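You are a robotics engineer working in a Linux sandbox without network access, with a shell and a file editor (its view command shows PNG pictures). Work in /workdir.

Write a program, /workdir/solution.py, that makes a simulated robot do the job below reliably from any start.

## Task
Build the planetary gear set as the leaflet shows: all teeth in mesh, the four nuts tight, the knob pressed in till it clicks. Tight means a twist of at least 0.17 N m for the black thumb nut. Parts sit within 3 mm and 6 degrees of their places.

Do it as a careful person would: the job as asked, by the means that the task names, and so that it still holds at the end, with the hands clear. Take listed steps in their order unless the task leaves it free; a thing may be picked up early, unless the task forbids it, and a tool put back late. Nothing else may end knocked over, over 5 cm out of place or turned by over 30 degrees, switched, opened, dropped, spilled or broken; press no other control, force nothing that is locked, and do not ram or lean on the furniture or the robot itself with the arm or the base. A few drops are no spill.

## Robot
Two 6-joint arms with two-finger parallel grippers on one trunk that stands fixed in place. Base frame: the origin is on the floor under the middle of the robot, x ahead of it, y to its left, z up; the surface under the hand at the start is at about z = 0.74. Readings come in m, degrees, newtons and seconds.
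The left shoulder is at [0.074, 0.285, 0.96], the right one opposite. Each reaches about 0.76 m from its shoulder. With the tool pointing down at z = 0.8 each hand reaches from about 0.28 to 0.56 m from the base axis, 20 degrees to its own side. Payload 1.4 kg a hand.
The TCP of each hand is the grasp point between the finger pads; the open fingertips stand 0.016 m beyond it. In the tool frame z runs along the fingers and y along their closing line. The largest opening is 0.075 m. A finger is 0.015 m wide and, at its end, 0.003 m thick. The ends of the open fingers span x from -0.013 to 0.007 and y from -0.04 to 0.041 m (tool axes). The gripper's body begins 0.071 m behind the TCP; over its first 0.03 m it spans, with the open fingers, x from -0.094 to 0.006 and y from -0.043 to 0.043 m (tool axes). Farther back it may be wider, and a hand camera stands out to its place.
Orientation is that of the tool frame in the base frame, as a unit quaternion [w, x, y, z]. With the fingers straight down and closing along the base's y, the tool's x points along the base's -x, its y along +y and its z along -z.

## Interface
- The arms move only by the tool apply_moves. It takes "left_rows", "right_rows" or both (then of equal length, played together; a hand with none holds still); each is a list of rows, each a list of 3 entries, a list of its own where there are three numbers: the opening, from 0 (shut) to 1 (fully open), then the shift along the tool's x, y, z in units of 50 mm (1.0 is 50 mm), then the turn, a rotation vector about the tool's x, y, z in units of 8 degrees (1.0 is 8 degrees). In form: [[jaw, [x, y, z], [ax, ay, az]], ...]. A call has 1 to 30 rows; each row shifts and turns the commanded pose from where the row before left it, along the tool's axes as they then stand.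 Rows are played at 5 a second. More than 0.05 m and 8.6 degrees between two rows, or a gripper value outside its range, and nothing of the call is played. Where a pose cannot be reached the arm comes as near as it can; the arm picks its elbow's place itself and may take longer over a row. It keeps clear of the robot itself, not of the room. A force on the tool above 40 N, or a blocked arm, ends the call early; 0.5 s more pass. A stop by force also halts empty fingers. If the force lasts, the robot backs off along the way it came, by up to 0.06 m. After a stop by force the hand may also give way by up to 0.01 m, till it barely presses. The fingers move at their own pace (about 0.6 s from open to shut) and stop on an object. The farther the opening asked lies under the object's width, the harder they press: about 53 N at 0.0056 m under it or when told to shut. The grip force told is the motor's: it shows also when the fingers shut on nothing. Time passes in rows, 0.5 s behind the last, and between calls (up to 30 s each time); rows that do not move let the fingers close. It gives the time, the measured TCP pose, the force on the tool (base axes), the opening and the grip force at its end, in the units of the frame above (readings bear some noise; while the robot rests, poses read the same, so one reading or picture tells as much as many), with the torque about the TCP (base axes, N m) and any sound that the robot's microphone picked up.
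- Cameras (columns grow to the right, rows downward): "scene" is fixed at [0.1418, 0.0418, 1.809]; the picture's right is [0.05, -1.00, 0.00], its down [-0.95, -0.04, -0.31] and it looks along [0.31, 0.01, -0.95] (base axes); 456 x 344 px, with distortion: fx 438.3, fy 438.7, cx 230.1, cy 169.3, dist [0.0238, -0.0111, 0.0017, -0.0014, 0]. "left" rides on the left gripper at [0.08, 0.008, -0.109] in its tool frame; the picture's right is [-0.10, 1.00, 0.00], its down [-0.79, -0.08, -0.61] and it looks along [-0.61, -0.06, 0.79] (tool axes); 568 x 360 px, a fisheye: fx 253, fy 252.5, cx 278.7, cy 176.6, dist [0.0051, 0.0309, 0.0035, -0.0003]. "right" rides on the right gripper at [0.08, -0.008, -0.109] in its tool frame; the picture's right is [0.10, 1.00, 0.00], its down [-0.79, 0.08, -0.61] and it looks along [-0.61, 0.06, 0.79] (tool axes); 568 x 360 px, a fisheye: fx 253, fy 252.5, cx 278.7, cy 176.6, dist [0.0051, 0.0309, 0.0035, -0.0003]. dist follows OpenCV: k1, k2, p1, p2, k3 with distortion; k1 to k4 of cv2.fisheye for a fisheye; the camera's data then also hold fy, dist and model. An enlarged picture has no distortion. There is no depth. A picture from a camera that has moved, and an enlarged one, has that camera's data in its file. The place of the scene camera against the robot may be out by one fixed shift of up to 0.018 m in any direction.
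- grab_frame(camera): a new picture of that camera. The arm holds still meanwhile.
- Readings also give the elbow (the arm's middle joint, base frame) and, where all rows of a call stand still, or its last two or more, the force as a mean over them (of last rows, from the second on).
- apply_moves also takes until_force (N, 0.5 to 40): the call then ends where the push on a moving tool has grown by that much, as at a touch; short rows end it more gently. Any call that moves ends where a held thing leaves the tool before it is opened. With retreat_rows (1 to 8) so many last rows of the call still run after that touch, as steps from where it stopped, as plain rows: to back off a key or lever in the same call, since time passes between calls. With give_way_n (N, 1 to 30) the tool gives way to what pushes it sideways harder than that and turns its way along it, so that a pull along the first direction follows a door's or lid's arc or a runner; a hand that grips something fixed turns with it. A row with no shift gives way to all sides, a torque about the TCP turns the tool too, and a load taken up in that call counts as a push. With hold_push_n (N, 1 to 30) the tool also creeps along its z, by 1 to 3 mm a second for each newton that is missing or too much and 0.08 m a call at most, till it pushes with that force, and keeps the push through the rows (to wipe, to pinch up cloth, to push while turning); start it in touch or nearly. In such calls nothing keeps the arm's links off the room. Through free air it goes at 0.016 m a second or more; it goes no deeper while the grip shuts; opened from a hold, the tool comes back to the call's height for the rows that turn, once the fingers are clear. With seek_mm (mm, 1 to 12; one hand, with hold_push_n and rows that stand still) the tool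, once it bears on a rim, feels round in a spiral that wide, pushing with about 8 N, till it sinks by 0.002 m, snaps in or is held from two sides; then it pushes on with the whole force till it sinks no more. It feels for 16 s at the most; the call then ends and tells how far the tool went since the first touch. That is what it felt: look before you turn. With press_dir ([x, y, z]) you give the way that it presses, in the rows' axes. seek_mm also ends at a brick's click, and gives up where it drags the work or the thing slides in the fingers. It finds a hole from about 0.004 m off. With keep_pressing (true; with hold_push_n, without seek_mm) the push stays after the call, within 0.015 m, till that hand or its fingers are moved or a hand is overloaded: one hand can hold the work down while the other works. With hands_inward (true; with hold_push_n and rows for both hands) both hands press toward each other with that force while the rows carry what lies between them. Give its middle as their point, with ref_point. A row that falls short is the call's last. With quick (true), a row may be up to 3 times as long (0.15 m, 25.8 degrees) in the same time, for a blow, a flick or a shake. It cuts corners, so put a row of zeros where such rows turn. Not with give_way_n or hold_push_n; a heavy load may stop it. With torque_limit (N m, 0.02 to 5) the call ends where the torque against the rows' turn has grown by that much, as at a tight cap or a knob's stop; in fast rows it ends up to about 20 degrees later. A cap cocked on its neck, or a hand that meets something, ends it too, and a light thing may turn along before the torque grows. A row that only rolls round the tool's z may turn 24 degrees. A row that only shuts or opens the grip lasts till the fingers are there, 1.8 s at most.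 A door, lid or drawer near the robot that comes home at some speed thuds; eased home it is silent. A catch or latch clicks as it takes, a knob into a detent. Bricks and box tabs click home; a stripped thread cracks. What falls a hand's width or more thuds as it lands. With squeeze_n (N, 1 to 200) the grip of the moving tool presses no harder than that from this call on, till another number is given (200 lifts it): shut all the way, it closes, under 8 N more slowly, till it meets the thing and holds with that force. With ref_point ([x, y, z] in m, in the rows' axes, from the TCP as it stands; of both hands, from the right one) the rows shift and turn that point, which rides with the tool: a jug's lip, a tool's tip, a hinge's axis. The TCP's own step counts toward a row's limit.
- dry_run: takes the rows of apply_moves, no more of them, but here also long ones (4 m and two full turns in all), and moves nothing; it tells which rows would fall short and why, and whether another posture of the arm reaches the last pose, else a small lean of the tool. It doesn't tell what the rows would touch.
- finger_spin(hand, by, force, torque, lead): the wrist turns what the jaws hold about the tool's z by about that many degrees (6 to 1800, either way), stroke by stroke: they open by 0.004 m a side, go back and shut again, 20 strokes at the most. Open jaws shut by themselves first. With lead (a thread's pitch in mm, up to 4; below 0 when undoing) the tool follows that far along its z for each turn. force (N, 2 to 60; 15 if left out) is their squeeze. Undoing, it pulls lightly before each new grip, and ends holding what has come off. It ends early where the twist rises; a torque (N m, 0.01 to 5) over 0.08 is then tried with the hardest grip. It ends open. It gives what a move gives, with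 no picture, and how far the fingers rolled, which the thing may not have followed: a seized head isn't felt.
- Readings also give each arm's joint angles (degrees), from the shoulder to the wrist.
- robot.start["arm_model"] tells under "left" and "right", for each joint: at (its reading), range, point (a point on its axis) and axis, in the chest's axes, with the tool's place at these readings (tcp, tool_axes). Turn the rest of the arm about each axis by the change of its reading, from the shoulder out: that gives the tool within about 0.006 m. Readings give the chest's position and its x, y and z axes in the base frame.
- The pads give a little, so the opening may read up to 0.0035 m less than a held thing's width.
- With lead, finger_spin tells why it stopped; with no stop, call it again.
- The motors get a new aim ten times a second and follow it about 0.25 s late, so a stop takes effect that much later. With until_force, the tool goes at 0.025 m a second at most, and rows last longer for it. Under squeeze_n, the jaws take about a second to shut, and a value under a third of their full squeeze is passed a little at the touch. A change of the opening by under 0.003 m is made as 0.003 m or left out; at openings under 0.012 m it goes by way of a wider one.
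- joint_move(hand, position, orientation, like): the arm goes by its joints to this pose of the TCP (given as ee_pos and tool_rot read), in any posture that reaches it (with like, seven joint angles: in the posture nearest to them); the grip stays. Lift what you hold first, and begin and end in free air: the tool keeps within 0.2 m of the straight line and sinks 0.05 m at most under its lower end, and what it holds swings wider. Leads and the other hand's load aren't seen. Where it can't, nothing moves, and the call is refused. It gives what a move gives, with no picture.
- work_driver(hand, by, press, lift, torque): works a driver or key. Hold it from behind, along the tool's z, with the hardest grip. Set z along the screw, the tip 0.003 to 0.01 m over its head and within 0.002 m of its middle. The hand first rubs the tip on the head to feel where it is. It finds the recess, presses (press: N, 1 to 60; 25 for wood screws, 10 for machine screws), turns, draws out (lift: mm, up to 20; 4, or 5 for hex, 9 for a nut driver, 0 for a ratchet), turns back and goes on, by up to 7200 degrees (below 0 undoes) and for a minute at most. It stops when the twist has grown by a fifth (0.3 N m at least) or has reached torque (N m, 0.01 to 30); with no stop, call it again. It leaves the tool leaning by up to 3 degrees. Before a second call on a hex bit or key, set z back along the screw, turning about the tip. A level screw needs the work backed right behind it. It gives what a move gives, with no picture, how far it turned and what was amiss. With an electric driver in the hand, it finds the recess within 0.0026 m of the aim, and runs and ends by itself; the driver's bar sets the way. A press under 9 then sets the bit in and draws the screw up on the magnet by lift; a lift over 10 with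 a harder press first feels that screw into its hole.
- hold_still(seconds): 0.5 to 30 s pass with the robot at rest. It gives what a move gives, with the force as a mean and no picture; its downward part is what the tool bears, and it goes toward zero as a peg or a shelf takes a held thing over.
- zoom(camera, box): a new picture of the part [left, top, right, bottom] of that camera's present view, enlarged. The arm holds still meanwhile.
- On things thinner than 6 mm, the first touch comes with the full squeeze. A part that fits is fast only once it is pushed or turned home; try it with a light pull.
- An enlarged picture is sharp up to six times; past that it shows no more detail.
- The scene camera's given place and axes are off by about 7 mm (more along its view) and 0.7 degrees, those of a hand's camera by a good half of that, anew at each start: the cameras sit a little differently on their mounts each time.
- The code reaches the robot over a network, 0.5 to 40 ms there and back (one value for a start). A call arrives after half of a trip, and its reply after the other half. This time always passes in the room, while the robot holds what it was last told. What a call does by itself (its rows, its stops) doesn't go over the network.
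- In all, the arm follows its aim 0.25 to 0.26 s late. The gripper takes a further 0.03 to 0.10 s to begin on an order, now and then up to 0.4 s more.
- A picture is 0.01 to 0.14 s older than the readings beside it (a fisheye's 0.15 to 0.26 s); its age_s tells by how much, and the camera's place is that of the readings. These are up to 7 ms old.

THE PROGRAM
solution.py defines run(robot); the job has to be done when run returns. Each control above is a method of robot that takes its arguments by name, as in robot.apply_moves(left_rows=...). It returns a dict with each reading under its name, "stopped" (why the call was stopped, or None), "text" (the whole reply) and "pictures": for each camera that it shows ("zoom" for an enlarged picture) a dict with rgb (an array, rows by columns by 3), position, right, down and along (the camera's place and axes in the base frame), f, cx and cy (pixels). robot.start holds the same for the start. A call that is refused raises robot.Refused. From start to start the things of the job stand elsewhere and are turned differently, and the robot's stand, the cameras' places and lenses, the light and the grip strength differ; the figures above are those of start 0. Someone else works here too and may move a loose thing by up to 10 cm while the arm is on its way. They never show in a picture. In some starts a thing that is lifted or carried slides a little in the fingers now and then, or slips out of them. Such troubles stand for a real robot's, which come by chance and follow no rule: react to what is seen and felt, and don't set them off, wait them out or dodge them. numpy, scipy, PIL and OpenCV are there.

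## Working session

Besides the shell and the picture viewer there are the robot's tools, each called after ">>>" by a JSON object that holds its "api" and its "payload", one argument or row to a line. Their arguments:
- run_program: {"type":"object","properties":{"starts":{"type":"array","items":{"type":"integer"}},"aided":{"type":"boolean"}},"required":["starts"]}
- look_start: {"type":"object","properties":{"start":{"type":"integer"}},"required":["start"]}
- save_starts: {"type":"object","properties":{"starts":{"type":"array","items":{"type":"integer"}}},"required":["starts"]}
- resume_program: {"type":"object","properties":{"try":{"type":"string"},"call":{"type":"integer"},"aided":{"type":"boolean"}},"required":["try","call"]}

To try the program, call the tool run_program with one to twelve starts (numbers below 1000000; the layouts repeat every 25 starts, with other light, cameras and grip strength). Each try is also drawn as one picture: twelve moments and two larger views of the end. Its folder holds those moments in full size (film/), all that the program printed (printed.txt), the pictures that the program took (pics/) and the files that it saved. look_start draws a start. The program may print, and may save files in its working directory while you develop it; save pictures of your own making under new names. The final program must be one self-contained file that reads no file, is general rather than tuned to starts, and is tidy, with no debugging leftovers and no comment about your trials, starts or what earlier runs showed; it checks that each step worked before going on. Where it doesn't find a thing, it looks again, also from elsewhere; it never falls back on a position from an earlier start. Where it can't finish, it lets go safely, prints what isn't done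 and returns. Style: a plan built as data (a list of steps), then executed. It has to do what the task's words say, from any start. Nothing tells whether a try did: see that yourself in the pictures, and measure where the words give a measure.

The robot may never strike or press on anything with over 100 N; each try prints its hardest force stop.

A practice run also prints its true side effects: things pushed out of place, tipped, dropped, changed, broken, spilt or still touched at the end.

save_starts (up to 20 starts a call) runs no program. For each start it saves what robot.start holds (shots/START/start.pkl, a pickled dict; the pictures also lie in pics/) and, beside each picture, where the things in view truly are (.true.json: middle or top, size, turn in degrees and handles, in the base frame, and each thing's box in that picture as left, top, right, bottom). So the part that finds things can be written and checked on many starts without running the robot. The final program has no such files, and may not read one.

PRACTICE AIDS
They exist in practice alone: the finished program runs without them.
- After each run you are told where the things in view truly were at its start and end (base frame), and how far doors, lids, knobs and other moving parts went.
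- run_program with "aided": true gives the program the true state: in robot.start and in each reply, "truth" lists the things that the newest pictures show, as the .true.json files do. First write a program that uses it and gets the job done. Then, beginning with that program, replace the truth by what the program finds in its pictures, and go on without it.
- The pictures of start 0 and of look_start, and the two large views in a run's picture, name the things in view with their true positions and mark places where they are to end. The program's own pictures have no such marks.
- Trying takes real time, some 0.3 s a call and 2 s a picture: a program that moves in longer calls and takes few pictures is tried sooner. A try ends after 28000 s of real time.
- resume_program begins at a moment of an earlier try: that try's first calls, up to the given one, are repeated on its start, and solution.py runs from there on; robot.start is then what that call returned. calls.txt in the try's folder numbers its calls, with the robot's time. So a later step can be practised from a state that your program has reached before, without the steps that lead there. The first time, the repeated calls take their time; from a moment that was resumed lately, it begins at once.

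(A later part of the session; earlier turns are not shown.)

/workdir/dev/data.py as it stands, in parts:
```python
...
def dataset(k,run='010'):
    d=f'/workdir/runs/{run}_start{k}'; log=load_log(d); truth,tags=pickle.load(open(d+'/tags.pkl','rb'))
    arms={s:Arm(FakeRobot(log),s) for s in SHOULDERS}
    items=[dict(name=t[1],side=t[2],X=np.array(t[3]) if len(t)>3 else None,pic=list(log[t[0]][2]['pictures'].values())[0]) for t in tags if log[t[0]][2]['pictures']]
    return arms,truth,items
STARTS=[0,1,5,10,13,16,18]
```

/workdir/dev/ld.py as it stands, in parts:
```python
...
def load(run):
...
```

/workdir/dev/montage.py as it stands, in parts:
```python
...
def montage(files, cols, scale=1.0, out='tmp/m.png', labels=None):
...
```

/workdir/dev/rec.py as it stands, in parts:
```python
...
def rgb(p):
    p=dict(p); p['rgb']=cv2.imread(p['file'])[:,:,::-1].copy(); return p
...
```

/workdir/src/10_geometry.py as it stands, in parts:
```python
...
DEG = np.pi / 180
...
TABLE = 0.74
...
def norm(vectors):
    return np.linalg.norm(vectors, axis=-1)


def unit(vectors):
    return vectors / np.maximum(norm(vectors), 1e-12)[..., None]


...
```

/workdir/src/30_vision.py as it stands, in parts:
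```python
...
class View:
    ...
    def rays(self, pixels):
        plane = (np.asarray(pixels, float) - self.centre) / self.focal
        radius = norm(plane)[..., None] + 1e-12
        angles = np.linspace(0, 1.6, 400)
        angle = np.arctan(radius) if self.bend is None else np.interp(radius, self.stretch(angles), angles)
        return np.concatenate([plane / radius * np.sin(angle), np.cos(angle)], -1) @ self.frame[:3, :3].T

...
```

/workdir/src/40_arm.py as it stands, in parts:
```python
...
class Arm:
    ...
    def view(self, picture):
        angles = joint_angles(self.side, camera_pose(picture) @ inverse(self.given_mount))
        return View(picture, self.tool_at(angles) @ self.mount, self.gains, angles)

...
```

```bash
cd /workdir && cat src/30_vision.py
```

```text
# ---------------------------------------------------------------- pictures and model fitting

CHROMA = {"blue": (0.15, 0.28, 0.57), "orange": (0.62, 0.27, 0.11), "yellow": (0.54, 0.42, 0.04),
          "brass": (0.48, 0.36, 0.16), "green": (0.21, 0.52, 0.27), "red": (0.68, 0.17, 0.15)}


def likeness(rgb, colour):
    """0 to 1: how much of a part's colour there is in each pixel, whatever its brightness."""
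    total = rgb.sum(-1, keepdims=True)
    chroma = (rgb - total / 3) / (total + 12)
    wanted = np.array(CHROMA[colour], np.float32) - np.float32(1 / 3)
    along = chroma @ (wanted / (wanted @ wanted))
    across = norm(chroma - along[..., None] * wanted) / norm(wanted)
    return np.clip(along, 0, 1) * np.exp(-(across / (0.1 + 0.25 * np.clip(along, 0, 2))) ** 2)


class View:
    """A picture with its lens and its camera's pose."""

    def __init__(self, picture, frame, gains=1.0, angles=None):
        self.rgb, self.frame, self.angles = (picture["rgb"] * gains).astype(np.float32), frame, angles
        self.focal = np.array([picture["f"], picture.get("fy", picture["f"])])
        self.centre = np.array([picture["cx"], picture["cy"]])
        self.bend = np.array(picture["dist"]) if picture.get("model") == "fisheye" else None
        self.blurs = {}

    @property
    def eye(self):
        return self.frame[:3, 3]

    def stretch(self, angle):
        return angle * (1 + np.polyval(np.r_[self.bend[::-1], 0], angle ** 2))

    def project(self, points):
        local = (np.asarray(points) - self.eye) @ self.frame[:3, :3]
        if self.bend is None:
            return self.centre + self.focal * local[..., :2] / np.maximum(local[..., 2:], 1e-4)
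        radius = norm(local[..., :2])[..., None] + 1e-12
        angle = np.minimum(np.arctan2(radius, local[..., 2:]), 1.6)
        return self.centre + self.focal * local[..., :2] / radius * self.stretch(angle)

    def rays(self, pixels):
        plane = (np.asarray(pixels, float) - self.centre) / self.focal
        radius = norm(plane)[..., None] + 1e-12
        angles = np.linspace(0, 1.6, 400)
        angle = np.arctan(radius) if self.bend is None else np.interp(radius, self.stretch(angles), angles)
        return np.concatenate([plane / radius * np.sin(angle), np.cos(angle)], -1) @ self.frame[:3, :3].T

    def on_level(self, pixels, height):
        rays = self.rays(pixels)
        return self.eye + rays * ((height - self.eye[2]) / np.minimum(rays[..., 2:], -0.02))

    def covers(self, pixels, margin=2):
        return ((pixels >= margin) & (pixels < np.array(self.rgb.shape[1::-1]) - 1 - margin)).all(-1)

    def sample(self, pixels, blur):
        if blur not in self.blurs:
            self.blurs[blur] = cv2.GaussianBlur(self.rgb, (0, 0), blur)
        grid = np.asarray(pixels, np.float32)
        return cv2.remap(self.blurs[blur], grid[..., 0], grid[..., 1], cv2.INTER_LINEAR, borderMode=cv2.BORDER_REPLICATE)


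def first_hits(eye, rays, things):
    """The distance along each ray to the nearest of the things, and the colour there."""
    distance, colour = np.full(len(rays), np.inf), np.full(len(rays), "none", "U8")
    for shape, frame in things:
        local_eye, local_rays = carry(inverse(frame), eye), rays @ frame[:3, :3]
        for piece in shape.pieces:
            found = piece.hit(local_eye, local_rays)
            colour[found < distance] = piece.colour
            distance = np.minimum(distance, found)
    return distance, colour


def visible_edges(view, shape, frame, others, limit=700):
    """Edge points of a model that the camera sees, with their direction and the colours on both sides."""
    eye = carry(inverse(frame), view.eye)
    found = []
    for piece in shape.pieces:
        if piece.edges is None:
            continue
        points, tangents, first, second, lengths = piece.edges
        sight = unit(points - eye)
        a, b = (first * sight).sum(1) < 0, (second * sight).sum(1) < 0
        outline = a != b
        keep = outline | (a & b & ((first * second).sum(1) < 0.8))
        side = np.cross(tangents[keep], sight[keep])
        outward = unit(side) * np.where(((first + second)[keep] * side).sum(1) < 0, -1, 1)[:, None]
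        found.append((points[keep], outward, outline[keep], lengths[keep] * norm(side), np.full(keep.sum(), piece.colour, "U8")))
    points, outward, outline, lengths, colour = (np.concatenate(column) for column in zip(*found))
    some = np.flatnonzero(view.covers(view.project(carry(frame, points)), 4))
    if len(some) > 2 * limit:
        some = some[np.linspace(0, len(some) - 1, 2 * limit).astype(int)]
    sight = carry(frame, points[some] + outward[some] * outline[some, None] * 0.4 * MM) - view.eye
    distance, behind = first_hits(view.eye, unit(sight), [(shape, frame), *others])
    seen = distance > norm(sight) - 1.2 * MM
    behind = np.where(outline[some], behind, colour[some])[seen]
    some = some[seen]
    return points[some], outward[some], lengths[some], colour[some], behind


class Profiles:
    """The picture's edge strength across each visible model edge."""

    def __init__(self, view, shape, frame, others, reach):
        self.view = view
        self.points, outward, lengths, colour, behind = visible_edges(view, shape, frame, others)
        self.count = len(self.points)
        if self.count < 5:
            return
        self.pixels = view.project(carry(frame, self.points))
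        across = view.project(carry(frame, self.points + outward * 0.1 * MM)) - self.pixels
        self.normals, self.scale = unit(across), norm(across) / (0.1 * MM)
        self.step = max(0.75, round(reach * np.median(self.scale) / 14 * 2) / 2)
        self.offsets = np.arange(-18, 19) * self.step
        line = self.pixels[:, None] + self.normals[:, None] * self.offsets[:, None]
        aside = self.normals[:, None, ::-1] * [1, -1] * 1.5
        rgb = sum(view.sample(line + k * aside, max(0.8, self.step * 0.8)) for k in (-1, 0, 1)) / 3
        self.slope = norm(np.roll(rgb, -1, 1) - np.roll(rgb, 1, 1))
        inner, outer = np.roll(rgb, 3, 1), np.roll(rgb, -3, 1)
        level = (inner + outer).mean(-1) / 2 + 20
        strength = np.sqrt(np.clip((self.slope - 2) / level, 0, 1))
        self.sure = (colour != behind) & np.isin(colour, [*CHROMA, "black", "dark"])
        for name in set(colour[self.sure]):
            rows = self.sure & (colour == name)
            if name == "black":
                drop = np.log((outer[rows].mean(-1) + 8) / (inner[rows].mean(-1) + 8)) / 0.6
                drop *= np.clip(2 * (rgb[rows].mean(-1).min(1, keepdims=True) + 12) / (inner[rows].mean(-1) + 12) - 0.5, 0, 1)
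            elif name == "dark":
                drop = np.log((outer[rows].mean(-1) + 8) / (inner[rows].mean(-1) + 8)) / 0.3
            else:
                drop = (likeness(inner[rows], name) - likeness(outer[rows], name)) / 0.5
            strength[rows] *= np.clip(drop, 0, 1)
        peak = (self.slope >= np.roll(self.slope, 1, 1)) & (self.slope > np.roll(self.slope, -1, 1))
        peak[:, :3] = peak[:, -3:] = False
        self.strength = strength * peak * view.covers(line)
        before, after = np.roll(self.slope, 1, 1), np.roll(self.slope, -1, 1)
        self.places = self.offsets + self.step * 0.5 * (after - before) / np.maximum(2 * self.slope - before - after, 1e-6)
        self.weights = lengths / lengths.mean() * np.where(self.sure, 1.0, 0.4 if reach < 2.5 * MM else 0.03)

    def match(self, frame, width):
        """Each point's distance in pixels to the likeliest picture edge, and that edge's strength."""
        moved = ((self.view.project(carry(frame, self.points)) - self.pixels) * self.normals).sum(1)
        gaps = self.places - moved[:, None]
        votes = self.strength * np.exp(-0.5 * (gaps / np.maximum(width * self.scale, 0.8)[:, None]) ** 2)
        best = np.arange(self.count), votes.argmax(1)
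        return gaps[best], np.minimum(votes[best] / 0.35, 1)

    def jacobian(self, frame, pivot):
        world = carry(frame, self.points)
        here = self.view.project(world)
        slope = np.stack([((self.view.project(world + axis * 1e-5) - here) * self.normals).sum(1) / 1e-5 for axis in np.eye(3)], 1)
        return np.hstack([slope, np.cross(world - pivot, slope)])


@dataclass
class Fit:
    frame: np.ndarray
    score: float = 0.0
    seen: float = 0.0
    information: np.ndarray = field(default_factory=lambda: np.zeros((6, 6)))


def fit_shape(views, shape, guess, others=(), reaches=(4, 2, 1, 0.6), shift=20 * MM, turn=30 * DEG, prior=None):
    """Refines a part's pose until its edges lie on those of the pictures.

    reaches: how far, in mm, each pass looks for edges. shift and turn: how far the pose may stray from
    the prior, for all axes or for each. The score is the share of the outline that was matched.
    """
    prior = guess if prior is None else prior
    stiffness = np.r_[np.ones(3) / shift, np.ones(3) / turn] ** 2
    fit = Fit(guess)
    for reach in reaches:
        sets = [Profiles(view, shape, fit.frame, others, reach * MM) for view in views]
        sets = [edges for edges in sets if edges.count >= 5]
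        if not sets:
            return Fit(fit.frame)
        for width in reach * MM * np.array([0.6, 0.45, 0.3, 0.2]):
            pivot = carry(fit.frame, shape.middle)
            stray = np.r_[pivot - carry(prior, shape.middle), rotvec(fit.frame[:3, :3] @ prior[:3, :3].T)]
            fit.information, pull = np.zeros((6, 6)), -stiffness * stray
            for edges in sets:
                gaps, votes = edges.match(fit.frame, width)
                jacobian = edges.jacobian(fit.frame, pivot)
                weights = edges.weights * votes / (8 * np.maximum(width * edges.scale, 0.8) ** 2)
                fit.information += jacobian.T @ (jacobian * weights[:, None])
                pull += jacobian.T @ (weights * gaps)
            step = np.linalg.solve(fit.information + np.diag(stiffness), pull)
            fit.frame = shifted(turned(fit.frame, rot(step[3:]), pivot), step[:3])
    votes = np.concatenate([edges.match(fit.frame, 0.2 * MM)[1] for edges in sets])
    weights = np.concatenate([edges.weights * np.where(edges.sure, 1.0, 0.25) for edges in sets])
    fit.score, fit.seen = float(votes @ weights / weights.sum()), float(weights.sum())
    return fit


def fit_spins(views, shape, guess, others=(), **options):
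    """The best fit out of guesses that are spread over the part's turn about its axis."""
    count = int(np.ceil(shape.period * shape.radius / min(9 * MM, shape.period * shape.radius / 3 + 1e-9))) or 1
    guesses = [guess @ pose(rz(shape.period * k / count)) for k in range(count)]
    fits = [fit_shape(views, shape, frame, others, **options) for frame in guesses]
    return max(fits, key=lambda fit: fit.score)


def white_balance(view):
    """Gains that make the grey table in a picture neutral."""
    rgb = view.rgb[20:140, 150:420].reshape(-1, 3) + 1
    return 1 / np.median(rgb / rgb.mean(1, keepdims=True), axis=0)


class Plan:
    """A wide picture redrawn as seen from above, for things of about the given height."""
    STEP = 1.25 * MM

    def __init__(self, view, height, fingers):
        span = np.arange(-0.3, 0.3, self.STEP)
        middle = view.eye + unit(view.frame[:3, 2] * [1, 1, 0]) * 0.12
        self.points = np.stack(np.broadcast_arrays(middle[0] + span[:, None], middle[1] + span, height), -1)
        pixels = view.project(self.points).astype(np.float32)
        hidden = np.zeros(view.rgb.shape[:2], np.uint8)
        hidden[280:] = 1
        for piece in fingers[0].pieces:
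            outline = view.project(carry(fingers[1], piece.mesh.reshape(-1, 3)))
            cv2.fillConvexPoly(hidden, cv2.convexHull(outline.astype(np.int32)), 1)
        hidden = cv2.remap(cv2.dilate(hidden, np.ones((9, 9))), pixels[..., 0], pixels[..., 1], cv2.INTER_NEAREST)
        self.view, self.rgb = view, view.sample(pixels, 0.7)
        self.steepness = -unit(self.points - view.eye)[..., 2]
        self.valid = view.covers(pixels) & (hidden == 0) & (self.steepness > 0.45) & (norm(pixels - view.centre) < 270)

    def disc(self, radius):
        size = 2 * int(radius / self.STEP) + 1
        return cv2.getStructuringElement(cv2.MORPH_ELLIPSE, (size, size))

    def darkness(self, radius):
        """How much darker than their surroundings the things narrower than twice the radius are."""
        light = np.log(self.rgb.max(-1) + 10)
        return cv2.morphologyEx(light, cv2.MORPH_BLACKHAT, self.disc(radius)) * self.valid

    def rim(self):
        """The middle of the likeliest black rim, and how plainly it shows."""
        lines = np.clip(self.darkness(7 * MM), 0, 0.7) * (likeness(self.rgb, "blue") < 0.2)
        best = 0.0, None
        for radius in np.array([65, 69, 73]) * MM:
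            stamp = np.zeros((131, 131), np.float32)
            cv2.circle(stamp, (65, 65), int(radius / self.STEP), 1, 3)
            votes = cv2.filter2D(lines, -1, stamp / stamp.sum(), borderType=cv2.BORDER_CONSTANT)
            if votes.max() > best[0]:
                best = float(votes.max()), self.points[np.unravel_index(votes.argmax(), votes.shape)]
        return best
```

```bash
cd /workdir && cat src/40_arm.py && cat dev/harness.py dev/build.py dev/lib.py dev/rec.py dev/data.py
```

```text
# ---------------------------------------------------------------- the arms

SHOULDERS = {"left": np.array([0.06, 0.3, 0.96]), "right": np.array([0.06, -0.3, 0.96])}
JOINT_LOW = np.array([-120, -70, 26, -82, -80, -110]) * DEG
JOINT_HIGH = np.array([120, 110, 165, 82, 80, 110]) * DEG
STIFFNESS = np.array([80.0, 80, 80, 10, 10, 10])
DEAD_BAND = np.array([0.2, 0.65, 0.45, 0.35, 0.3, 0.3]) * DEG
SLIP = np.array([0.07, 0.15, 0.15, 0.1, 0.08, 0.08]) * DEG
JOINT_SETS = [np.flatnonzero([k >> j & 1 for j in range(6)]) for k in range(1, 64)]
FULL_OPENING = 75 * MM
POINTING_DOWN = np.diag([-1.0, 1.0, -1.0])


def links(side, angles):
    """The tool's pose, and a point and the axis of each joint."""
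    first = pose(rz(angles[0]), SHOULDERS[side])
    second = first @ pose(ry(angles[1]), [0.02, 0, 0])
    third = second @ pose(ry(angles[2] - np.pi / 2), [0, 0, 0.264])
    fourth = third @ pose(ry(angles[3]), [0.245, 0, 0.06])
    fifth = fourth @ pose(rz(-angles[4]), [0.074, 0, 0])
    tool = fifth @ pose(rx(angles[5])) @ pose(ry(np.pi / 2), [0.1663, 0, -0.044])
    points = np.array([frame[:3, 3] for frame in (first, second, third, fourth, fifth, fifth)])
    return tool, points, np.array([UP, second[:3, 1], third[:3, 1], fourth[:3, 1], -fifth[:3, 2], fifth[:3, 0]])


def joint_angles(side, tool):
    """The angles that give a tool pose; where it is too far, those of the stretched arm."""
    wrist = carry(tool, [-0.044, 0, -0.1663]) - SHOULDERS[side]
    turn = heading(wrist)
    axes = rz(-turn) @ tool[:3, :3]
    sway, pitch = -np.arcsin(np.clip(axes[1, 2], -1, 1)), np.arctan2(-axes[2, 2], axes[0, 2])
    out, up = np.hypot(*wrist[:2]) - 0.02 - 0.074 * np.cos(pitch), wrist[2] + 0.074 * np.sin(pitch)
    span = np.hypot(out, up)
    lift = np.arctan2(out, up) - np.arccos(np.clip((0.264 ** 2 + span ** 2 - 0.245 ** 2 - 0.06 ** 2) / (0.528 * span), -1, 1))
    forearm = np.arctan2(0.264 * np.cos(lift) - up, out - 0.264 * np.sin(lift)) + np.arctan2(0.06, 0.245)
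    roll = (ry(pitch) @ rz(-sway)).T @ axes @ ry(-np.pi / 2)
    return np.array([turn, lift, forearm - lift + np.pi / 2, pitch - forearm, sway, np.arctan2(roll[2, 1], roll[1, 1])])


def joint_rates(side, angles, point):
    """How a point that rides with the tool shifts and turns with each joint."""
    _, points, axes = links(side, angles)
    return np.hstack([np.cross(axes, point - points), axes]).T


def aimed(position, facing=0.0, lean=0.0):
    """A tool pose that points down, with the camera behind it as seen along facing, and leans that way."""
    return pose(rz(facing) @ ry(-lean) @ POINTING_DOWN, position)


def camera_pose(picture):
    left, _, right = np.linalg.svd(np.array([picture["right"], picture["down"], picture["along"]]).T)
    return pose(left @ right, picture["position"])


class Arm:
    """One arm, driven in true poses: it allows for its joints' offsets and for their friction."""

    def __init__(self, robot, side):
        self.robot, self.side, self.sign = robot, side, 1 if side == "left" else -1
        self.offsets, self.sag, self.trend = np.zeros(6), np.zeros(6), np.zeros(6)
        self.held, self.gains = None, np.ones(3)
        self.take(robot.start)
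        self.opening = self.width
        self.command = self.aim = self.angles
        self.lens = robot.grab_frame(camera=side)["pictures"][side]
        self.given_mount = inverse(links(side, self.angles)[0]) @ camera_pose(self.lens)
        self.mount = self.finger_mount = self.given_mount

    def take(self, reply):
        """Notes a reply's readings; the rounded pose and joint angles together are finer than either."""
        w, x, y, z = reply[f"{self.side}_tool_rot"]
        read = pose(Rotation.from_quat([x, y, z, w]).as_matrix(), reply[f"{self.side}_ee_pos"])
        angles = (np.array(reply[f"{self.side}_joint angles"])[[0, 1, 3, 4, 5, 6]] - [0, 0, 0, 0, 90, 0]) * DEG
        angles *= [-self.sign, 1, 1, 1, -self.sign, -self.sign]
        tool = links(self.side, angles)[0]
        weights = np.repeat([1 / (0.06 * MM), 1 / (0.06 * DEG)], 3) * 0.03 * DEG
        rates = weights[:, None] * joint_rates(self.side, angles, tool[:3, 3])
        self.angles = angles + np.linalg.solve(rates.T @ rates + np.eye(6), rates.T @ (weights * difference(read, tool)))
        self.width, self.reply = reply[f"{self.side}_grip_width"], reply
        return reply

    def tool_at(self, angles):
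        return links(self.side, angles + self.offsets)[0]

    @property
    def tool(self):
        return self.tool_at(self.angles)

    @property
    def goal(self):
        return self.tool_at(self.aim)

    def solve(self, tool):
        return joint_angles(self.side, tool) - self.offsets

    def leeway(self, tool):
        """How far the joints are from their limits in that pose; below 0 it is out of reach."""
        angles = self.solve(tool)
        return float(np.minimum(angles - JOINT_LOW, JOINT_HIGH - angles).min())

    def play(self, commands, rest=0, **options):
        """Sends commanded joint angles as rows."""
        jaw = float(np.clip(self.opening / FULL_OPENING, 0, 1))
        rows, here = [], links(self.side, self.command)[0]
        for command in commands:
            there = links(self.side, command)[0]
            step = inverse(here) @ there
            turn = rotvec(step[:3, :3])
            count = int(max(norm(step[:3, 3]) / 0.048, norm(turn) / (8.3 * DEG))) + 1
            rows += [[jaw, (rot(turn * k / count).T @ step[:3, 3] / count / 0.05).tolist(), (turn / count / (8 * DEG)).tolist()]
                     for k in range(count)]
            here, self.command = there, command
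        rows += [[jaw, [0, 0, 0], [0, 0, 0]]] * rest
        for first in range(0, len(rows), 30):
            if self.take(self.robot.apply_moves(**{f"{self.side}_rows": rows[first:first + 30]}, **options))["stopped"]:
                self.rebase()
                return False
        return True

    def rebase(self):
        """After a stop or a move that the robot steered itself, goes on from where the arm is."""
        self.aim, self.command, self.trend = self.angles, self.angles + self.sag, np.zeros(6)

    def lead(self, angles, load=None):
        """The command that brings the joints to these angles, against their friction and a load."""
        self.trend = np.clip(self.trend + (angles - self.aim) / (0.15 * DEG), -1, 1)
        self.aim = angles
        return angles + self.sag + DEAD_BAND * self.trend + (0 if load is None else load / STIFFNESS)

    def line(self, target, pace):
        start = self.goal
        turn = norm(rotvec(start[:3, :3].T @ target[:3, :3]))
        count = int(max(norm(target[:3, 3] - start[:3, 3]), turn * 0.27) / pace) + 1
        return [self.lead(self.solve(blend(start, target, (k + 1) / count))) for k in range(count)]

    def glide(self, *targets, pace=0.03, rest=0, **options):
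        """Moves in straight lines, by pace metres a row."""
        return self.play([command for target in targets for command in self.line(target, pace)], rest, **options)

    def settle(self, target, point=(0, 0, 0), tolerance=0.6 * MM, tries=4):
        """Nudges the joints that help most until a point of the tool is where the target pose has it."""
        scale = np.array([1, 1, 0.5, 0.06, 0.06, 0.05])
        for attempt in range(tries + 1):
            tool = self.tool
            miss = scale * difference(target, tool, point)
            if norm(miss) < tolerance * (1 + 0.1 * attempt) or attempt == tries:
                break
            rates = scale[:, None] * joint_rates(self.side, self.angles + self.offsets, carry(tool, point))
            options = []
            for joints in JOINT_SETS:
                change = np.zeros(6)
                change[joints] = np.linalg.lstsq(rates[:, joints], miss, rcond=None)[0]
                options.append((norm(rates @ change - miss) ** 2 + ((rates[:, joints] * SLIP[joints]) ** 2).sum(), tuple(change)))
            change = np.array(min(options)[1])
            way, lag = np.sign(change), self.command - self.angles - self.sag
            lag = np.where(way == 0, np.clip(lag, -0.7 * DEAD_BAND, 0.7 * DEAD_BAND), way * np.maximum(way * lag, 0.9 * DEAD_BAND))
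            self.aim, self.trend = self.angles + change, np.clip(lag / DEAD_BAND, -1, 1)
            self.play([self.aim + self.sag + lag], rest=1)
        return norm(miss)

    def set_opening(self, opening, rest=1, **options):
        self.opening = opening
        return self.play([], rest, **options)

    def view(self, picture):
        angles = joint_angles(self.side, camera_pose(picture) @ inverse(self.given_mount))
        return View(picture, self.tool_at(angles) @ self.mount, self.gains, angles)

    def glance(self):
        return self.view(self.robot.grab_frame(camera=self.side)["pictures"][self.side])

    def zoom(self, points, margin=1.2):
        """An enlarged picture of the place where these points are, or None if that is out of view."""
        pixels = View(self.lens, self.tool @ self.mount).project(points)
        low, high, bounds = pixels.min(0), pixels.max(0), np.array(self.lens["rgb"].shape[1::-1])
        half = np.clip((high - low).max() * margin / 2, 40, bounds.min() / 2)
        if ((low + high) / 2 < 0).any() or ((low + high) / 2 > bounds).any():
            return None
        middle = np.clip((low + high) / 2, half, bounds - half)
        box = np.r_[middle - half, middle + half].round().astype(int).tolist()
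        return self.view(self.robot.zoom(camera=self.side, box=box)["pictures"]["zoom"])

    def fingers(self):
        return finger_shape(self.width), self.tool

    def find_fingers(self, view):
        """Corrects the camera's place on the hand from a picture of the open fingers."""
        tool = view.frame @ inverse(self.mount)
        fits = [fit_shape([view], finger_shape(self.width), shifted(tool, view.frame[:3, 2] * depth), (), (9, 6, 4, 2, 1, 0.6),
                          10 * MM, 0.4 * DEG) for depth in (-14 * MM, 0, 14 * MM)]
        best = max(fits, key=lambda fit: fit.score)
        if best.score > 0.5:
            self.mount = self.finger_mount = inverse(best.frame) @ view.frame
        return best.score > 0.5


def calibrate(arms, sightings):
    """Finds the joints' offsets and the cameras' mounts that make all sightings of the level base agree.

    A sighting is (arm, joint angles, the base in the camera's frame, the number of the place where it stood).
    """
    spread = np.r_[np.array([1, 1, 1.2, 1.5, 2.5, 4]) * DEG, [0.5 * MM] * 3, [0.4 * DEG] * 3]
    noise = np.array([0.7 * MM, 0.7 * MM, 0.7 * MM, 0.2 * DEG, 0.2 * DEG, 0.25 * DEG])
    places = {place: arm.tool_at(angles) @ arm.mount @ seen for arm, angles, seen, place in sightings}

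    def misses(values):
        for arm, own in zip(arms, values[:12 * len(arms)].reshape(-1, 12) * spread):
            arm.offsets, arm.mount = own[:6], shifted(turned(arm.finger_mount, rot(own[9:]), UP * 16 * MM), own[6:9])
        level = {place: pose(rz(spin(frame) + turn * DEG), np.r_[frame[:2, 3] + np.array([x, y]) * MM, TABLE])
                 for (place, frame), (x, y, turn) in zip(places.items(), values[12 * len(arms):].reshape(-1, 3))}
        gaps = [difference(arm.tool_at(angles) @ arm.mount @ seen, level[place]) for arm, angles, seen, place in sightings]
        gaps = np.array(gaps)
        gaps[:, 5] = wrap(gaps[:, 5], BASE.period)
        return np.r_[(gaps / noise).ravel(), values[:12 * len(arms)]]

    start = np.r_[np.ravel([np.r_[arm.offsets / spread[:6], np.zeros(6)] for arm in arms]), np.zeros(3 * len(places))]
    rough = least_squares(misses, start, loss="soft_l1", f_scale=3, max_nfev=8).x
    return misses(least_squares(misses, rough, loss="cauchy", f_scale=2, max_nfev=12).x)[:6 * len(sightings)].reshape(-1, 6) * noise




# ======== dev harness (not part of the final program)
import pickle as _pickle, time as _time, traceback as _tb
np.set_printoptions(precision=4, suppress=True, linewidth=190)


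class Recorder:
    def __init__(self, robot):
        self._robot, self.start, self.Refused = robot, robot.start, robot.Refused
        self.log = [("start", {}, self._strip(robot.start))]

    def _strip(self, r):
        r = dict(r)
        r["pictures"] = {c: {k: v for k, v in p.items() if k != "rgb"} for c, p in r.get("pictures", {}).items()}
        return r

    def __getattr__(self, name):
        def call(**kw):
            r = getattr(self._robot, name)(**kw)
            self.log.append((name, kw, self._strip(r)))
            return r
        return call


_main = globals().get("experiment") or run


def run(robot):
    rec = Recorder(robot)
    t0, c0 = _time.time(), _time.process_time()
    try:
        _main(rec)
    except BaseException:
        print(_tb.format_exc()[-1500:])
    finally:
        _pickle.dump(rec.log, open("log.pkl", "wb"))
        print("calls", len(rec.log), "wall", round(_time.time() - t0), "cpu", round(_time.process_time() - c0))
"""build.py final | build.py dev [experiment.py]"""
import glob,sys
text=''.join(open(f).read() for f in sorted(glob.glob('/workdir/src/*.py')))
if sys.argv[1]!='final':
    for f in sys.argv[2:]: text+='\n\n'+open(f).read()
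    text+=open('/workdir/dev/harness.py').read()
compile(text,'solution.py','exec')
open('/workdir/solution.py','w').write(text.rstrip()+'\n')
import glob,sys,os,pickle,json,time
for _f in sorted(glob.glob('/workdir/src/*.py')): exec(compile(open(_f).read(),_f,'exec'))
np.set_printoptions(precision=4,suppress=True,linewidth=170)
sys.path.insert(0,'/workdir/dev')
from montage import montage
def camT(p): return pose(np.array([p['right'],p['down'],p['along']]).T,p['position'])
def ortho(T):
    u,_,v=np.linalg.svd(T[:3,:3]); return pose(u@v,T[:3,3])
def draw(view,things,others=(),scale=1,flip=True,text=None):
    im=np.clip(view.rgb[:,:,::-1]*1.2,0,255).astype(np.uint8).copy()
    im=cv2.resize(im,None,fx=scale,fy=scale,interpolation=cv2.INTER_CUBIC)
    for k,(shape,frame) in enumerate(things):
        oth=[t for j,t in enumerate(things) if j!=k]+list(others)
        P,o,l,c,b=visible_edges(view,shape,frame,oth,3000)
        for u,s in zip((view.project(carry(frame,P))+0.5)*scale-0.5,c!=b):
            cv2.circle(im,(int(u[0]*16),int(u[1]*16)),12,(0,255,0) if s else (255,255,0),-1,cv2.LINE_AA,4)
    im=im[::-1,::-1].copy() if flip else im
    if text: cv2.putText(im,text,(3,im.shape[0]-8),0,0.55,(0,255,255),1,cv2.LINE_AA)
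    return im
from lib import *
def load_log(run):
    """log entries (name, kw, reply) with rgb put back into the pictures"""
    log=pickle.load(open(run+'/log.pkl','rb'))
    fs=sorted(f for f in glob.glob(run+'/pics/*.png') if not os.path.basename(f).startswith('000_'))
    fs.sort(key=lambda f:int(os.path.basename(f).split('_')[0])); k=0
    for name,kw,r in log[1:]:
        for c,p in r['pictures'].items():
            p['file']=fs[k]; k+=1
    return log
def rgb(p):
    p=dict(p); p['rgb']=cv2.imread(p['file'])[:,:,::-1].copy(); return p
def read_pose(r,side):
    w,x,y,z=r[side+'_tool_rot']; return pose(Rotation.from_quat([x,y,z,w]).as_matrix(),r[side+'_ee_pos'])
def commands(log,side):
    C=read_pose(log[0][2],side); out=[]
    for name,kw,r in log[1:]:
        if name=='apply_moves' and side+'_rows' in kw:
            for j,p,t in kw[side+'_rows']: C=C@pose(rot(np.array(t)*8*DEG),np.array(p)*0.05)
            out.append((kw[side+'_rows'],joint_angles(side,C),joint_angles(side,read_pose(r,side)),r))
    return out
from rec import *
class FakeRobot:
    def __init__(s,log): s.log=log; s.start=log[0][2]
    def grab_frame(s,camera):
        return dict(pictures={camera:rgb([r for n,kw,r in s.log if n=='grab_frame' and kw['camera']==camera][0]['pictures'][camera])})
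def dataset(k,run='010'):
    d=f'/workdir/runs/{run}_start{k}'; log=load_log(d); truth,tags=pickle.load(open(d+'/tags.pkl','rb'))
    arms={s:Arm(FakeRobot(log),s) for s in SHOULDERS}
    items=[dict(name=t[1],side=t[2],X=np.array(t[3]) if len(t)>3 else None,pic=list(log[t[0]][2]['pictures'].values())[0]) for t in tags if log[t[0]][2]['pictures']]
    return arms,truth,items
STARTS=[0,1,5,10,13,16,18]
```

```bash
cd /workdir && cat exp/e2.py dev/t_cal.py && ls runs && ls runs/010_start0 && ls runs/010_start0/pics | head -80 | tr '\n' ' ' && python -c "
import json;print(json.dumps(json.load(open('shots/0/pics/000_scene.true.json')))[:2500])"
```

```text
def pose_for(arm,X,P,facing,lean0=0,zmin=0.83):
    for lean in np.arange(lean0,55,5)*DEG:
        T=aimed([0,0,0],facing,lean); T=shifted(T,X-T[:3,:3]@P)
        if T[2,3]<zmin: T=shifted(T,-T[:3,2]*(zmin-T[2,3])/-T[2,2])
        if arm.leeway(T)>0: return T
def hop(arm,T,z):
    A=arm.goal; z=max(z,A[2,3],T[2,3])
    a,b=(arm.solve(shifted(F,UP*(z-F[2,3]))) for F in (A,T))
    n=int(np.abs(a-b).max()/(12*DEG))+1
    mids=[arm.tool_at(a+(b-a)*k/n) for k in range(n+1)]
    arm.glide(*[shifted(F,UP*(z-F[2,3])) for F in mids],T,pace=0.036,rest=2)
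def experiment(robot):
    truth=robot.start['truth']; truth=truth['things'] if isinstance(truth,dict) else truth
    arms={s:Arm(robot,s) for s in SHOULDERS}; tags=[]
    def tag(*a): tags.append((len(robot.log)-1,)+a)
    park={s:aimed([0.28,0.39*a.sign,0.98]) for s,a in arms.items()}
    for s,a in arms.items(): a.glide(park[s])
    B=np.array([t for t in truth if t['name']=='gear base'][0]['centre']); B[2]=0.755
    for s,a in arms.items():
        hop(a,aimed([0.30,0.22*a.sign,0.93],0,-15*DEG),0.93)
        a.zoom(carry(a.tool,[[0,0.05,0.016],[0,-0.05,0.016],[0,0,-0.03]]),1.15); tag('fingers',s)
        red=[]
        for x,y,lean in ((0.44,0.48,10),(0.47,0.33,20),(0.43,0.18,8),(0.44,0.03,20)):
            y=y if s=='left' else 0.08-y
            hop(a,aimed([x,y,0.93],heading(np.array([x,y,0])-SHOULDERS[s])*0.5,lean*DEG),0.93)
            v=a.glance(); tag('survey',s)
            m=(likeness(cv2.GaussianBlur(v.rgb,(0,0),1),'red')>0.55).astype(np.uint8)
            n,l,st,c=cv2.connectedComponentsWithStats(m)
            for k in range(1,n):
                X=v.on_level(c[k],0.76)
                if 0.35<X[0]<0.66 and -0.1<X[1]<0.65 and st[k,4]>150: red.append((st[k,4],X.tolist()))
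        az=heading(B-SHOULDERS[s])
        for da,lean in ((-70,20),(-35,-10),(0,30),(0,-10),(35,10),(70,0)):
            T=pose_for(a,B,np.array([0.02,0,0.12]),az+da*DEG,lean,0.85)
            if T is None or T[0,3]>0.58: continue
            hop(a,T,0.86); a.zoom(B+np.c_[circle(0.1,8),np.zeros(8)],1.05); tag('base',s)
        items=[(t['name'],np.array(t['centre'])) for t in truth if t['name']!='gear base' and (t['centre'][1]>B[1])==(s=='left')]
        if s=='left' and red: items.append(('knob',np.array(max(red)[1])))
        for name,X in sorted(items,key=lambda i:abs(i[1][1]-B[1])):
            size=dict(ring=0.08,cros=0.058,knob=0.045).get(name[:4],0.032)
            P=np.array([0.02,0,0.10]) if size>0.05 else np.array([0.0,0,0.07])
            az=heading(X-SHOULDERS[s])
            for da in (0,-45*a.sign):
                T=pose_for(a,X,P,az+da*DEG,0,0.865 if X[1]<B[1]-0.33 else 0.82)
                if T is None: continue
                hop(a,T,0.84); a.zoom(X+size*np.r_[np.eye(3),-np.eye(3)],1.0); tag(name,s,X.tolist())
        hop(a,park[s],0.9)
    _pickle.dump((truth,tags),open('tags.pkl','wb'))
from data import *
out={}; ims=[]
for k in STARTS:
    arms,truth,items=dataset(k); b=[t for t in truth if t['name']=='gear base'][0]; Bt=np.r_[b['centre'][:2],TABLE]; t0=time.time()
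    sightings=[]; txt=''
    for s,a in arms.items():
        mine=[it for it in items if it['side']==s]; a.width=0.075
        a.gains=white_balance(a.view(rgb([it for it in mine if it['name']=='survey'][2]['pic'])))
        ok=a.find_fingers(a.view(rgb(mine[0]['pic'])))
        rims=[]
        for it in mine:
            if it['name']=='survey':
                v=a.view(rgb(it['pic'])); rims.append(Plan(v,TABLE+0.013,(finger_shape(0.075),a.tool_at(v.angles))).rim())
        txt+=f' {s} {ok} rims '+' '.join(f'{r[0]:.2f}/{norm((r[1]-Bt)[:2])/MM:.0f}' for r in rims)
        guess=pose(np.eye(3),np.r_[max(rims,key=lambda r:r[0])[1][:2],TABLE]); sc=[]
        for it in mine:
            if it['name']=='base':
                v=a.view(rgb(it['pic'])); oth=[(finger_shape(0.075),a.tool_at(v.angles))]
                f=max((fit_shape([v],BASE,shifted(guess,d),oth,(14,9,5,3),turn=4*DEG) for d in np.r_[np.zeros((1,3)),np.c_[circle(0.014,4),np.zeros(4)]]),key=lambda f:f.score)
                f=fit_spins([v],BASE,f.frame,oth,reaches=(2.4,1.5),turn=3*DEG)
                f=fit_shape([v],BASE,f.frame,oth,(1.5,1,0.7)); sc.append(round(f.score,2))
                F=f.frame
                if sightings: 
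                    ref=sightings[0][0].tool_at(sightings[0][1])@sightings[0][0].mount@sightings[0][2]
                    F=F@pose(rz(-np.round((spin(F)-spin(ref))/BASE.period)*BASE.period))
                sightings.append((a,v.angles,inverse(v.frame)@F,0)); it['rel']=sightings[-1][2]
                if len(sc)==1 and s=='right': ims.append(draw(v,[(BASE,f.frame)],oth))
        txt+=f' {sc}'
    t1=time.time(); r=calibrate(list(arms.values()),sightings)
    W=np.mean([(a.tool_at(q)@a.mount@rel)[:3,3] for a,q,rel,_ in sightings],0)
    print(k,txt); print('  t',round(t1-t0,1),round(time.time()-t1,1),'rms',(np.sqrt((r**2).mean(0))/np.repeat([MM,DEG],3)).round(2),'base err',((W-Bt)/MM).round(1),*[(a.offsets/DEG).round(1) for a in arms.values()],*[(difference(a.mount@inverse(a.finger_mount),np.eye(4),UP*0.016)/np.repeat([MM,DEG],3)).round(1) for a in arms.values()])
    out[k]=({s:(a.offsets,a.mount,a.gains) for s,a in arms.items()},[it.get('rel') for it in items])
pickle.dump(out,open('/workdir/tmp/cal.pkl','wb'))
montage(ims,4,0.7,'/workdir/tmp/m.png')
002_start1
004_start0
005_start0
006_start0
007_start0
007_start15
008_start0
009_start0
009_start1
009_start2
009_start3
010_start0
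010_start1
010_start10
010_start13
010_start16
010_start18
010_start5
calls.txt
film
film.png
log.pkl
pics
printed.txt
solution.py
tags.pkl
000_left.json 000_left.png 000_right.json 000_right.png 000_scene.json 000_scene.png 001_left.json 001_left.png 002_right.json 002_right.png 007_zoom.json 007_zoom.png 009_left.json 009_left.png 012_left.json 012_left.png 014_left.json 014_left.png 017_left.json 017_left.png 019_zoom.json 019_zoom.png 021_zoom.json 021_zoom.png 024_zoom.json 024_zoom.png 026_zoom.json 026_zoom.png 028_zoom.json 028_zoom.png 031_zoom.json 031_zoom.png 033_zoom.json 033_zoom.png 035_zoom.json 035_zoom.png 037_zoom.json 037_zoom.png 039_zoom.json 039_zoom.png 042_zoom.json 042_zoom.png 044_zoom.json 044_zoom.png 047_zoom.json 047_zoom.png 049_zoom.json 049_zoom.png 053_zoom.json 053_zoom.png 055_right.json 055_right.png 058_right.json 058_right.png 060_right.json 060_right.png 062_right.json 062_right.png 065_zoom.json 065_zoom.png 067_zoom.json 067_zoom.png 069_zoom.json 069_zoom.png 072_zoom.json 072_zoom.png 074_zoom.json 074_zoom.png {"time_s": 0.0, "things": [{"name": "gear base", "centre": [0.513, -0.01, 0.769], "size": [0.15, 0.15, 0.059], "yaw": -9.0, "tilt": 0, "foot_top_z": [0.74, 0.799], "box": [223, 129, 289, 195]}, {"name": "ring gear", "centre": [0.421, 0.398, 0.754], "size": [0.132, 0.132, 0.016], "yaw": -142.0, "tilt": 0, "foot_top_z": [0.746, 0.762], "box": [62, 162, 118, 215]}, {"name": "sun gear", "centre": [0.508, 0.169, 0.758], "size": [0.041, 0.041, 0.024], "yaw": 133.0, "tilt": 0, "foot_top_z": [0.746, 0.77], "box": [177, 152, 193, 168]}, {"name": "cross bridge", "centre": [0.527, 0.249, 0.751], "size": [0.073, 0.073, 0.01], "yaw": 91.0, "tilt": 0, "foot_top_z": [0.746, 0.756], "box": [138, 138, 169, 166]}, {"name": "brass bushing",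 "centre": [0.497, -0.128, 0.759], "size": [0.012, 0.012, 0.026], "yaw": 106.0, "tilt": 0, "foot_top_z": [0.746, 0.772], "box": [298, 164, 305, 172]}, {"name": "planet gear", "centre": [0.555, -0.162, 0.758], "size": [0.041, 0.041, 0.024], "yaw": -90.0, "tilt": 0, "foot_top_z": [0.746, 0.77], "box": [306, 140, 323, 156]}, {"name": "brass bushing", "centre": [0.598, -0.144, 0.753], "size": [0.012, 0.012, 0.026], "yaw": 33.0, "tilt": 0, "foot_top_z": [0.74, 0.766], "box": [304, 128, 310, 136]}, {"name": "planet gear", "centre": [0.582, -0.223, 0.758], "size": [0.041, 0.041, 0.024], "yaw": -21.0, "tilt": 0, "foot_top_z": [0.746, 0.77], "box": [330, 131, 346, 147]}, {"name": "brass bushing", "centre": [0.524, -0.392, 0.759], "size": [0.012, 0.012, 0.026], "yaw": -174.0, "tilt": 0, "foot_top_z": [0.746, 0.772]}, {"name": "planet gear", "centre": [0.586, -0.298, 0.758], "size": [0.041, 0.041, 0.024], "yaw": -154.0, "tilt": 0, "foot_top_z": [0.746, 0.77], "box": [358, 131, 376, 147]}, {"name": "brass bushing", "centre": [0.479, -0.219, 0.759], "size": [0.012, 0.012, 0.026], "yaw": 120.0, "tilt": 0, "foot_top_z": [0.746, 0.772], "box": [335, 173, 342, 180]}, {"name": "planet gear", "centre": [0.569, -0.369, 0.758], "size": [0.041, 0.041, 0.024], "yaw": 11.0, "tilt": 0, "foot_top_z": [0.746, 0.77], "box": [387, 138, 400, 154]}, {"name": "black thumb nut", "centre": [0.459, -0.157, 0.753], "size": [0.024, 0.024, 0.015], "yaw": 65.0, "tilt": 0, "foot_top_z": [0.746, 0.761], "box": [308, 178, 319, 188]}, {"name": "black thumb nut", "centre": [0.444, -0.276, 0.753], "size": [0.024, 0.024, 0.015], "yaw": 93.0, "tilt": 0, "foot_top_z": [0.746, 0.761], "box": [356, 186, 367, 196]}, {"name": "black thumb nut", "centre": [0.497, -0.271, 0.753], "size": [0.0
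```

View /workdir/start0/pics/000_scene.png

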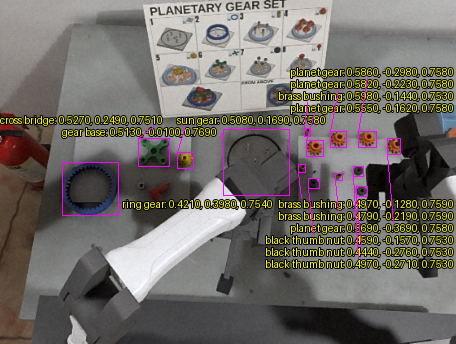

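```bash
cd /workdir && cat dev/montage.py && export OMP_NUM_THREADS=1 OPENBLAS_NUM_THREADS=1 && cat > dev/t_look.py <<'E'
from data import *
ims=[]
for k in (0,13):
    arms,truth,items=dataset(k)
    for it in items:
        if it['name']=='survey': ims.append(rgb(it['pic'])['rgb'][::-1,::-1,::-1].copy())
montage(ims,4,0.8,'/workdir/tmp/m.png')
E
cd dev && python t_look.py
```

```text
import sys, cv2, numpy as np
def montage(files, cols, scale=1.0, out='tmp/m.png', labels=None):
    ims=[]
    for i,f in enumerate(files):
        im=cv2.imread(f) if isinstance(f,str) else f
        im=cv2.resize(im,None,fx=scale,fy=scale,interpolation=cv2.INTER_CUBIC if scale>1 else cv2.INTER_AREA)
        if labels: cv2.putText(im,str(labels[i]),(3,14),0,0.5,(0,255,255),1)
        ims.append(im)
    h=max(i.shape[0] for i in ims); w=max(i.shape[1] for i in ims)
    rows=(len(ims)+cols-1)//cols
    M=np.zeros((rows*h,cols*w,3),np.uint8)
    for i,im in enumerate(ims):
        r,c=divmod(i,cols); M[r*h:r*h+im.shape[0],c*w:c*w+im.shape[1]]=im
    cv2.imwrite(out,M)
if __name__=='__main__':
    montage(sys.argv[4:],int(sys.argv[1]),float(sys.argv[2]),sys.argv[3],[f.split('/')[-1][:-4] for f in sys.argv[4:]])
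```

View /workdir/tmp/m.png

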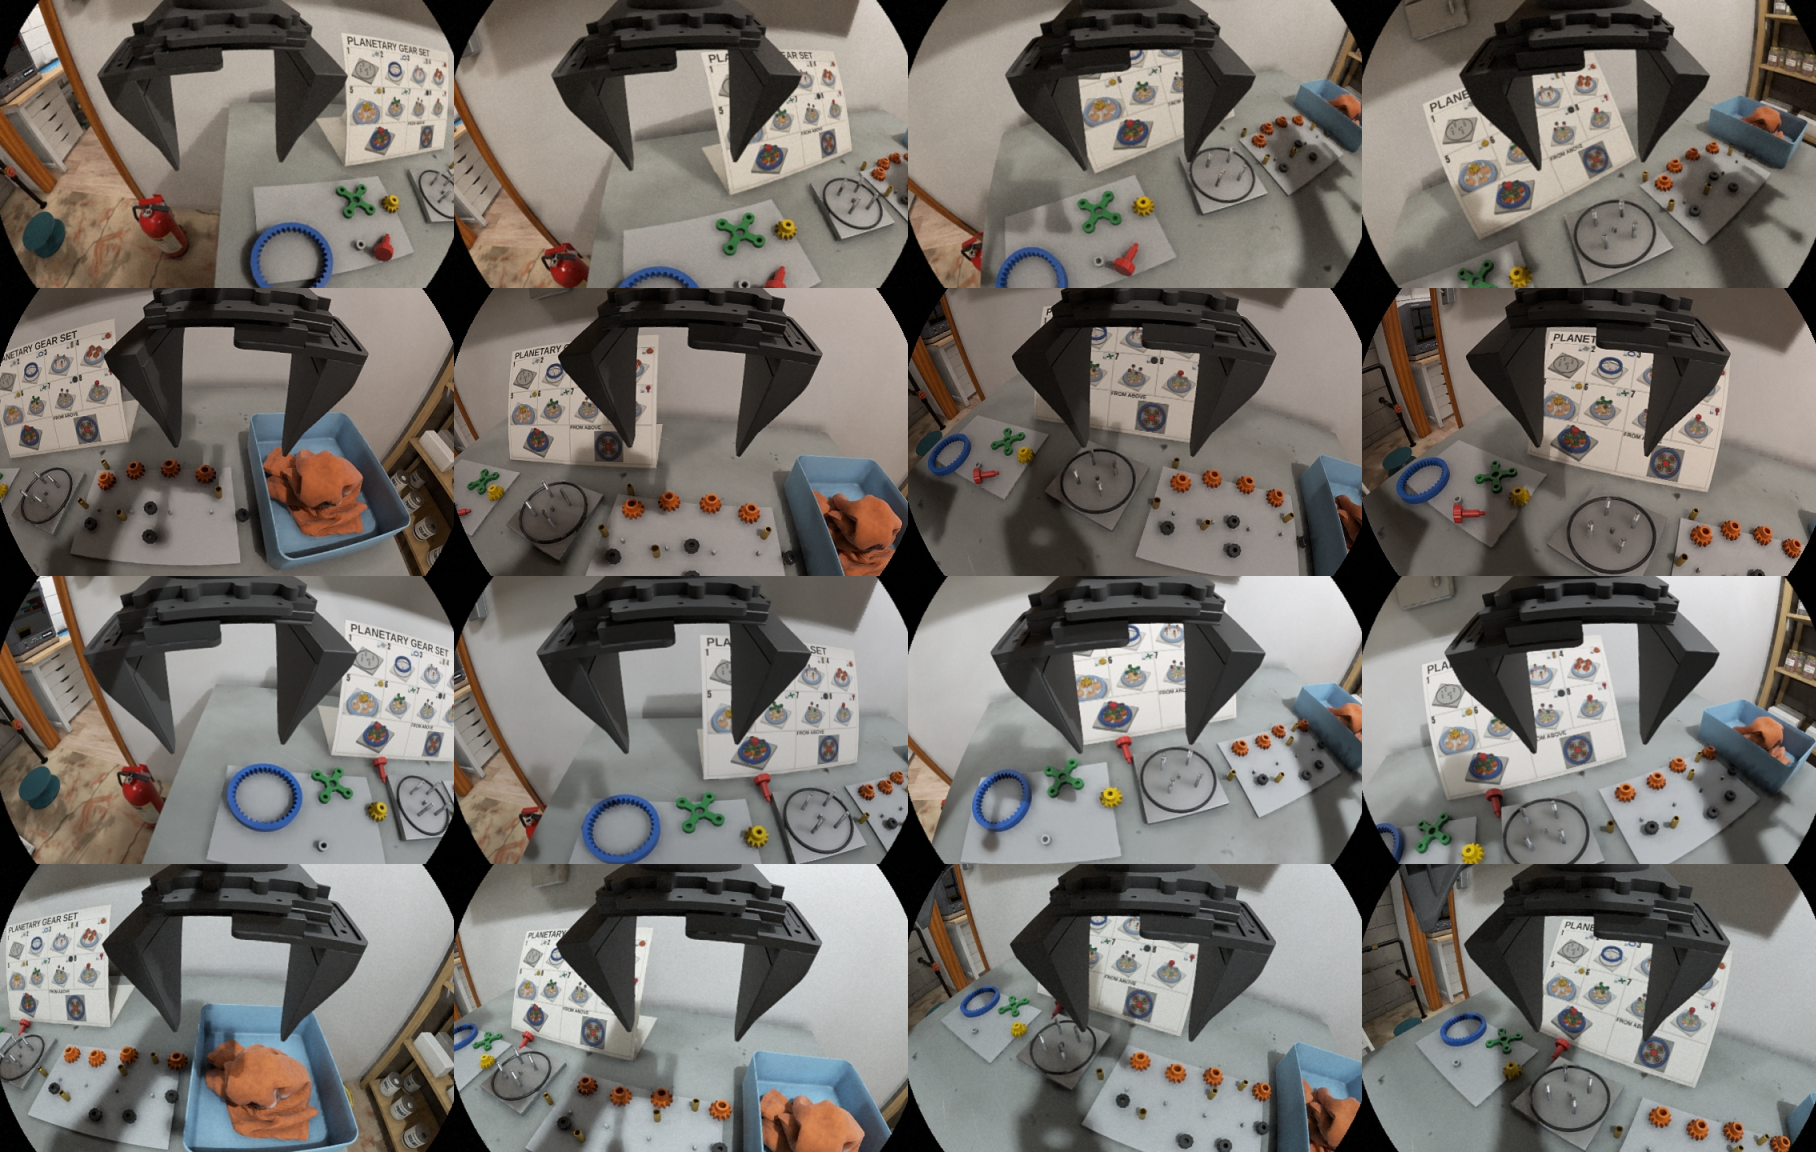

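```bash
cd /workdir && export OMP_NUM_THREADS=1 OPENBLAS_NUM_THREADS=1 && cat > dev/t_leaf.py <<'E'
from data import *
cal=pickle.load(open('/workdir/tmp/cal.pkl','rb'))
def landmarks(views):
    sift=cv2.SIFT_create(); feats=[]
    for v in views:
        k,d=sift.detectAndCompute(np.clip(v.rgb.mean(-1),0,255).astype(np.uint8),None)
        feats.append((v.eye,v.rays([p.pt for p in k]),d))
    out=[]
    for i,(e1,r1,d1) in enumerate(feats):
        for e2,r2,d2 in feats[:i]:
            if norm(e1-e2)<0.08: continue
            m=np.array([(a.queryIdx,a.trainIdx) for a,b in cv2.BFMatcher().knnMatch(d1,d2,2) if a.distance<0.75*b.distance])
            if len(m)==0: continue
            a,b=r1[m[:,0]],r2[m[:,1]]; n=np.cross(a,b); s=(np.cross(e2-e1,b)*n).sum(1)/(n*n).sum(1)
            ok=(np.abs(unit(n)@(e2-e1))<0.004)&(norm(n)>0.2)&(s>0.1)
            out.append((e1+a*s[:,None])[ok])
    return np.vstack(out)
ims=[]
for k in STARTS:
    arms,truth,items=dataset(k); b=[t for t in truth if t['name']=='gear base'][0]
    for s,a in arms.items(): a.offsets,a.mount,a.gains=cal[k][0][s]
    views=[arms[it['side']].view(rgb(it['pic'])) for it in items if it['name']=='survey']
    t=time.time(); P=landmarks(views); t=time.time()-t
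    Q=P[(P[:,2]>0.77)&(P[:,2]<1.1)&(P[:,0]>0.58)&(P[:,0]<0.95)&(abs(P[:,1]-0.1)<0.4)]
    A=np.c_[np.ones(len(Q)),Q[:,1]-b['centre'][1],Q[:,2]-TABLE]
    r=least_squares(lambda p:A@p-Q[:,0],[0.66,0,0.35],loss='cauchy',f_scale=0.004); inl=abs(r.fun)<0.006
    print(k,len(P),inl.sum(),round(t,1),'base',b['centre'][:2],b['yaw'],'foot',r.x[0].round(3),'yaw',(np.arctan(r.x[1:])/DEG).round(1),'y',np.percentile(Q[inl,1],[1,99]).round(3),'z',np.percentile(Q[inl,2],[1,99]).round(3), 'max part x',max(t['centre'][0] for t in truth))
E
cd dev && python t_leaf.py
```

```text
0 291 111 0.8 base [0.513, -0.01] -9.0 foot 0.68 yaw [-8.8 28. ] y [-0.052  0.252] z [0.779 0.982] max part x 0.598
1 330 97 0.7 base [0.525, 0.148] 57.0 foot 0.662 yaw [ 0.7 28.6] y [-0.06   0.288] z [0.777 0.994] max part x 0.597
5 320 168 0.8 base [0.5, 0.0] -90.0 foot 0.669 yaw [-3.6 29.8] y [-0.19   0.149] z [0.771 0.961] max part x 0.582
10 242 42 0.7 base [0.585, 0.05] -90.0 foot 0.702 yaw [-0.2 33.6] y [-0.139  0.226] z [0.771 0.888] max part x 0.645
13 634 374 1.0 base [0.517, 0.093] -91.0 foot 0.66 yaw [-1.3 29.4] y [-0.071  0.288] z [0.771 0.987] max part x 0.568
16 50 17 0.8 base [0.506, 0.158] -102.0 foot 0.545 yaw [-10.8  28. ] y [-0.045  0.047] z [0.83  0.944] max part x 0.601
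18 235 86 0.9 base [0.551, 0.039] 4.0 foot 0.664 yaw [ 0.3 29.9] y [-0.119  0.211] z [0.777 0.915] max part x 0.595
```

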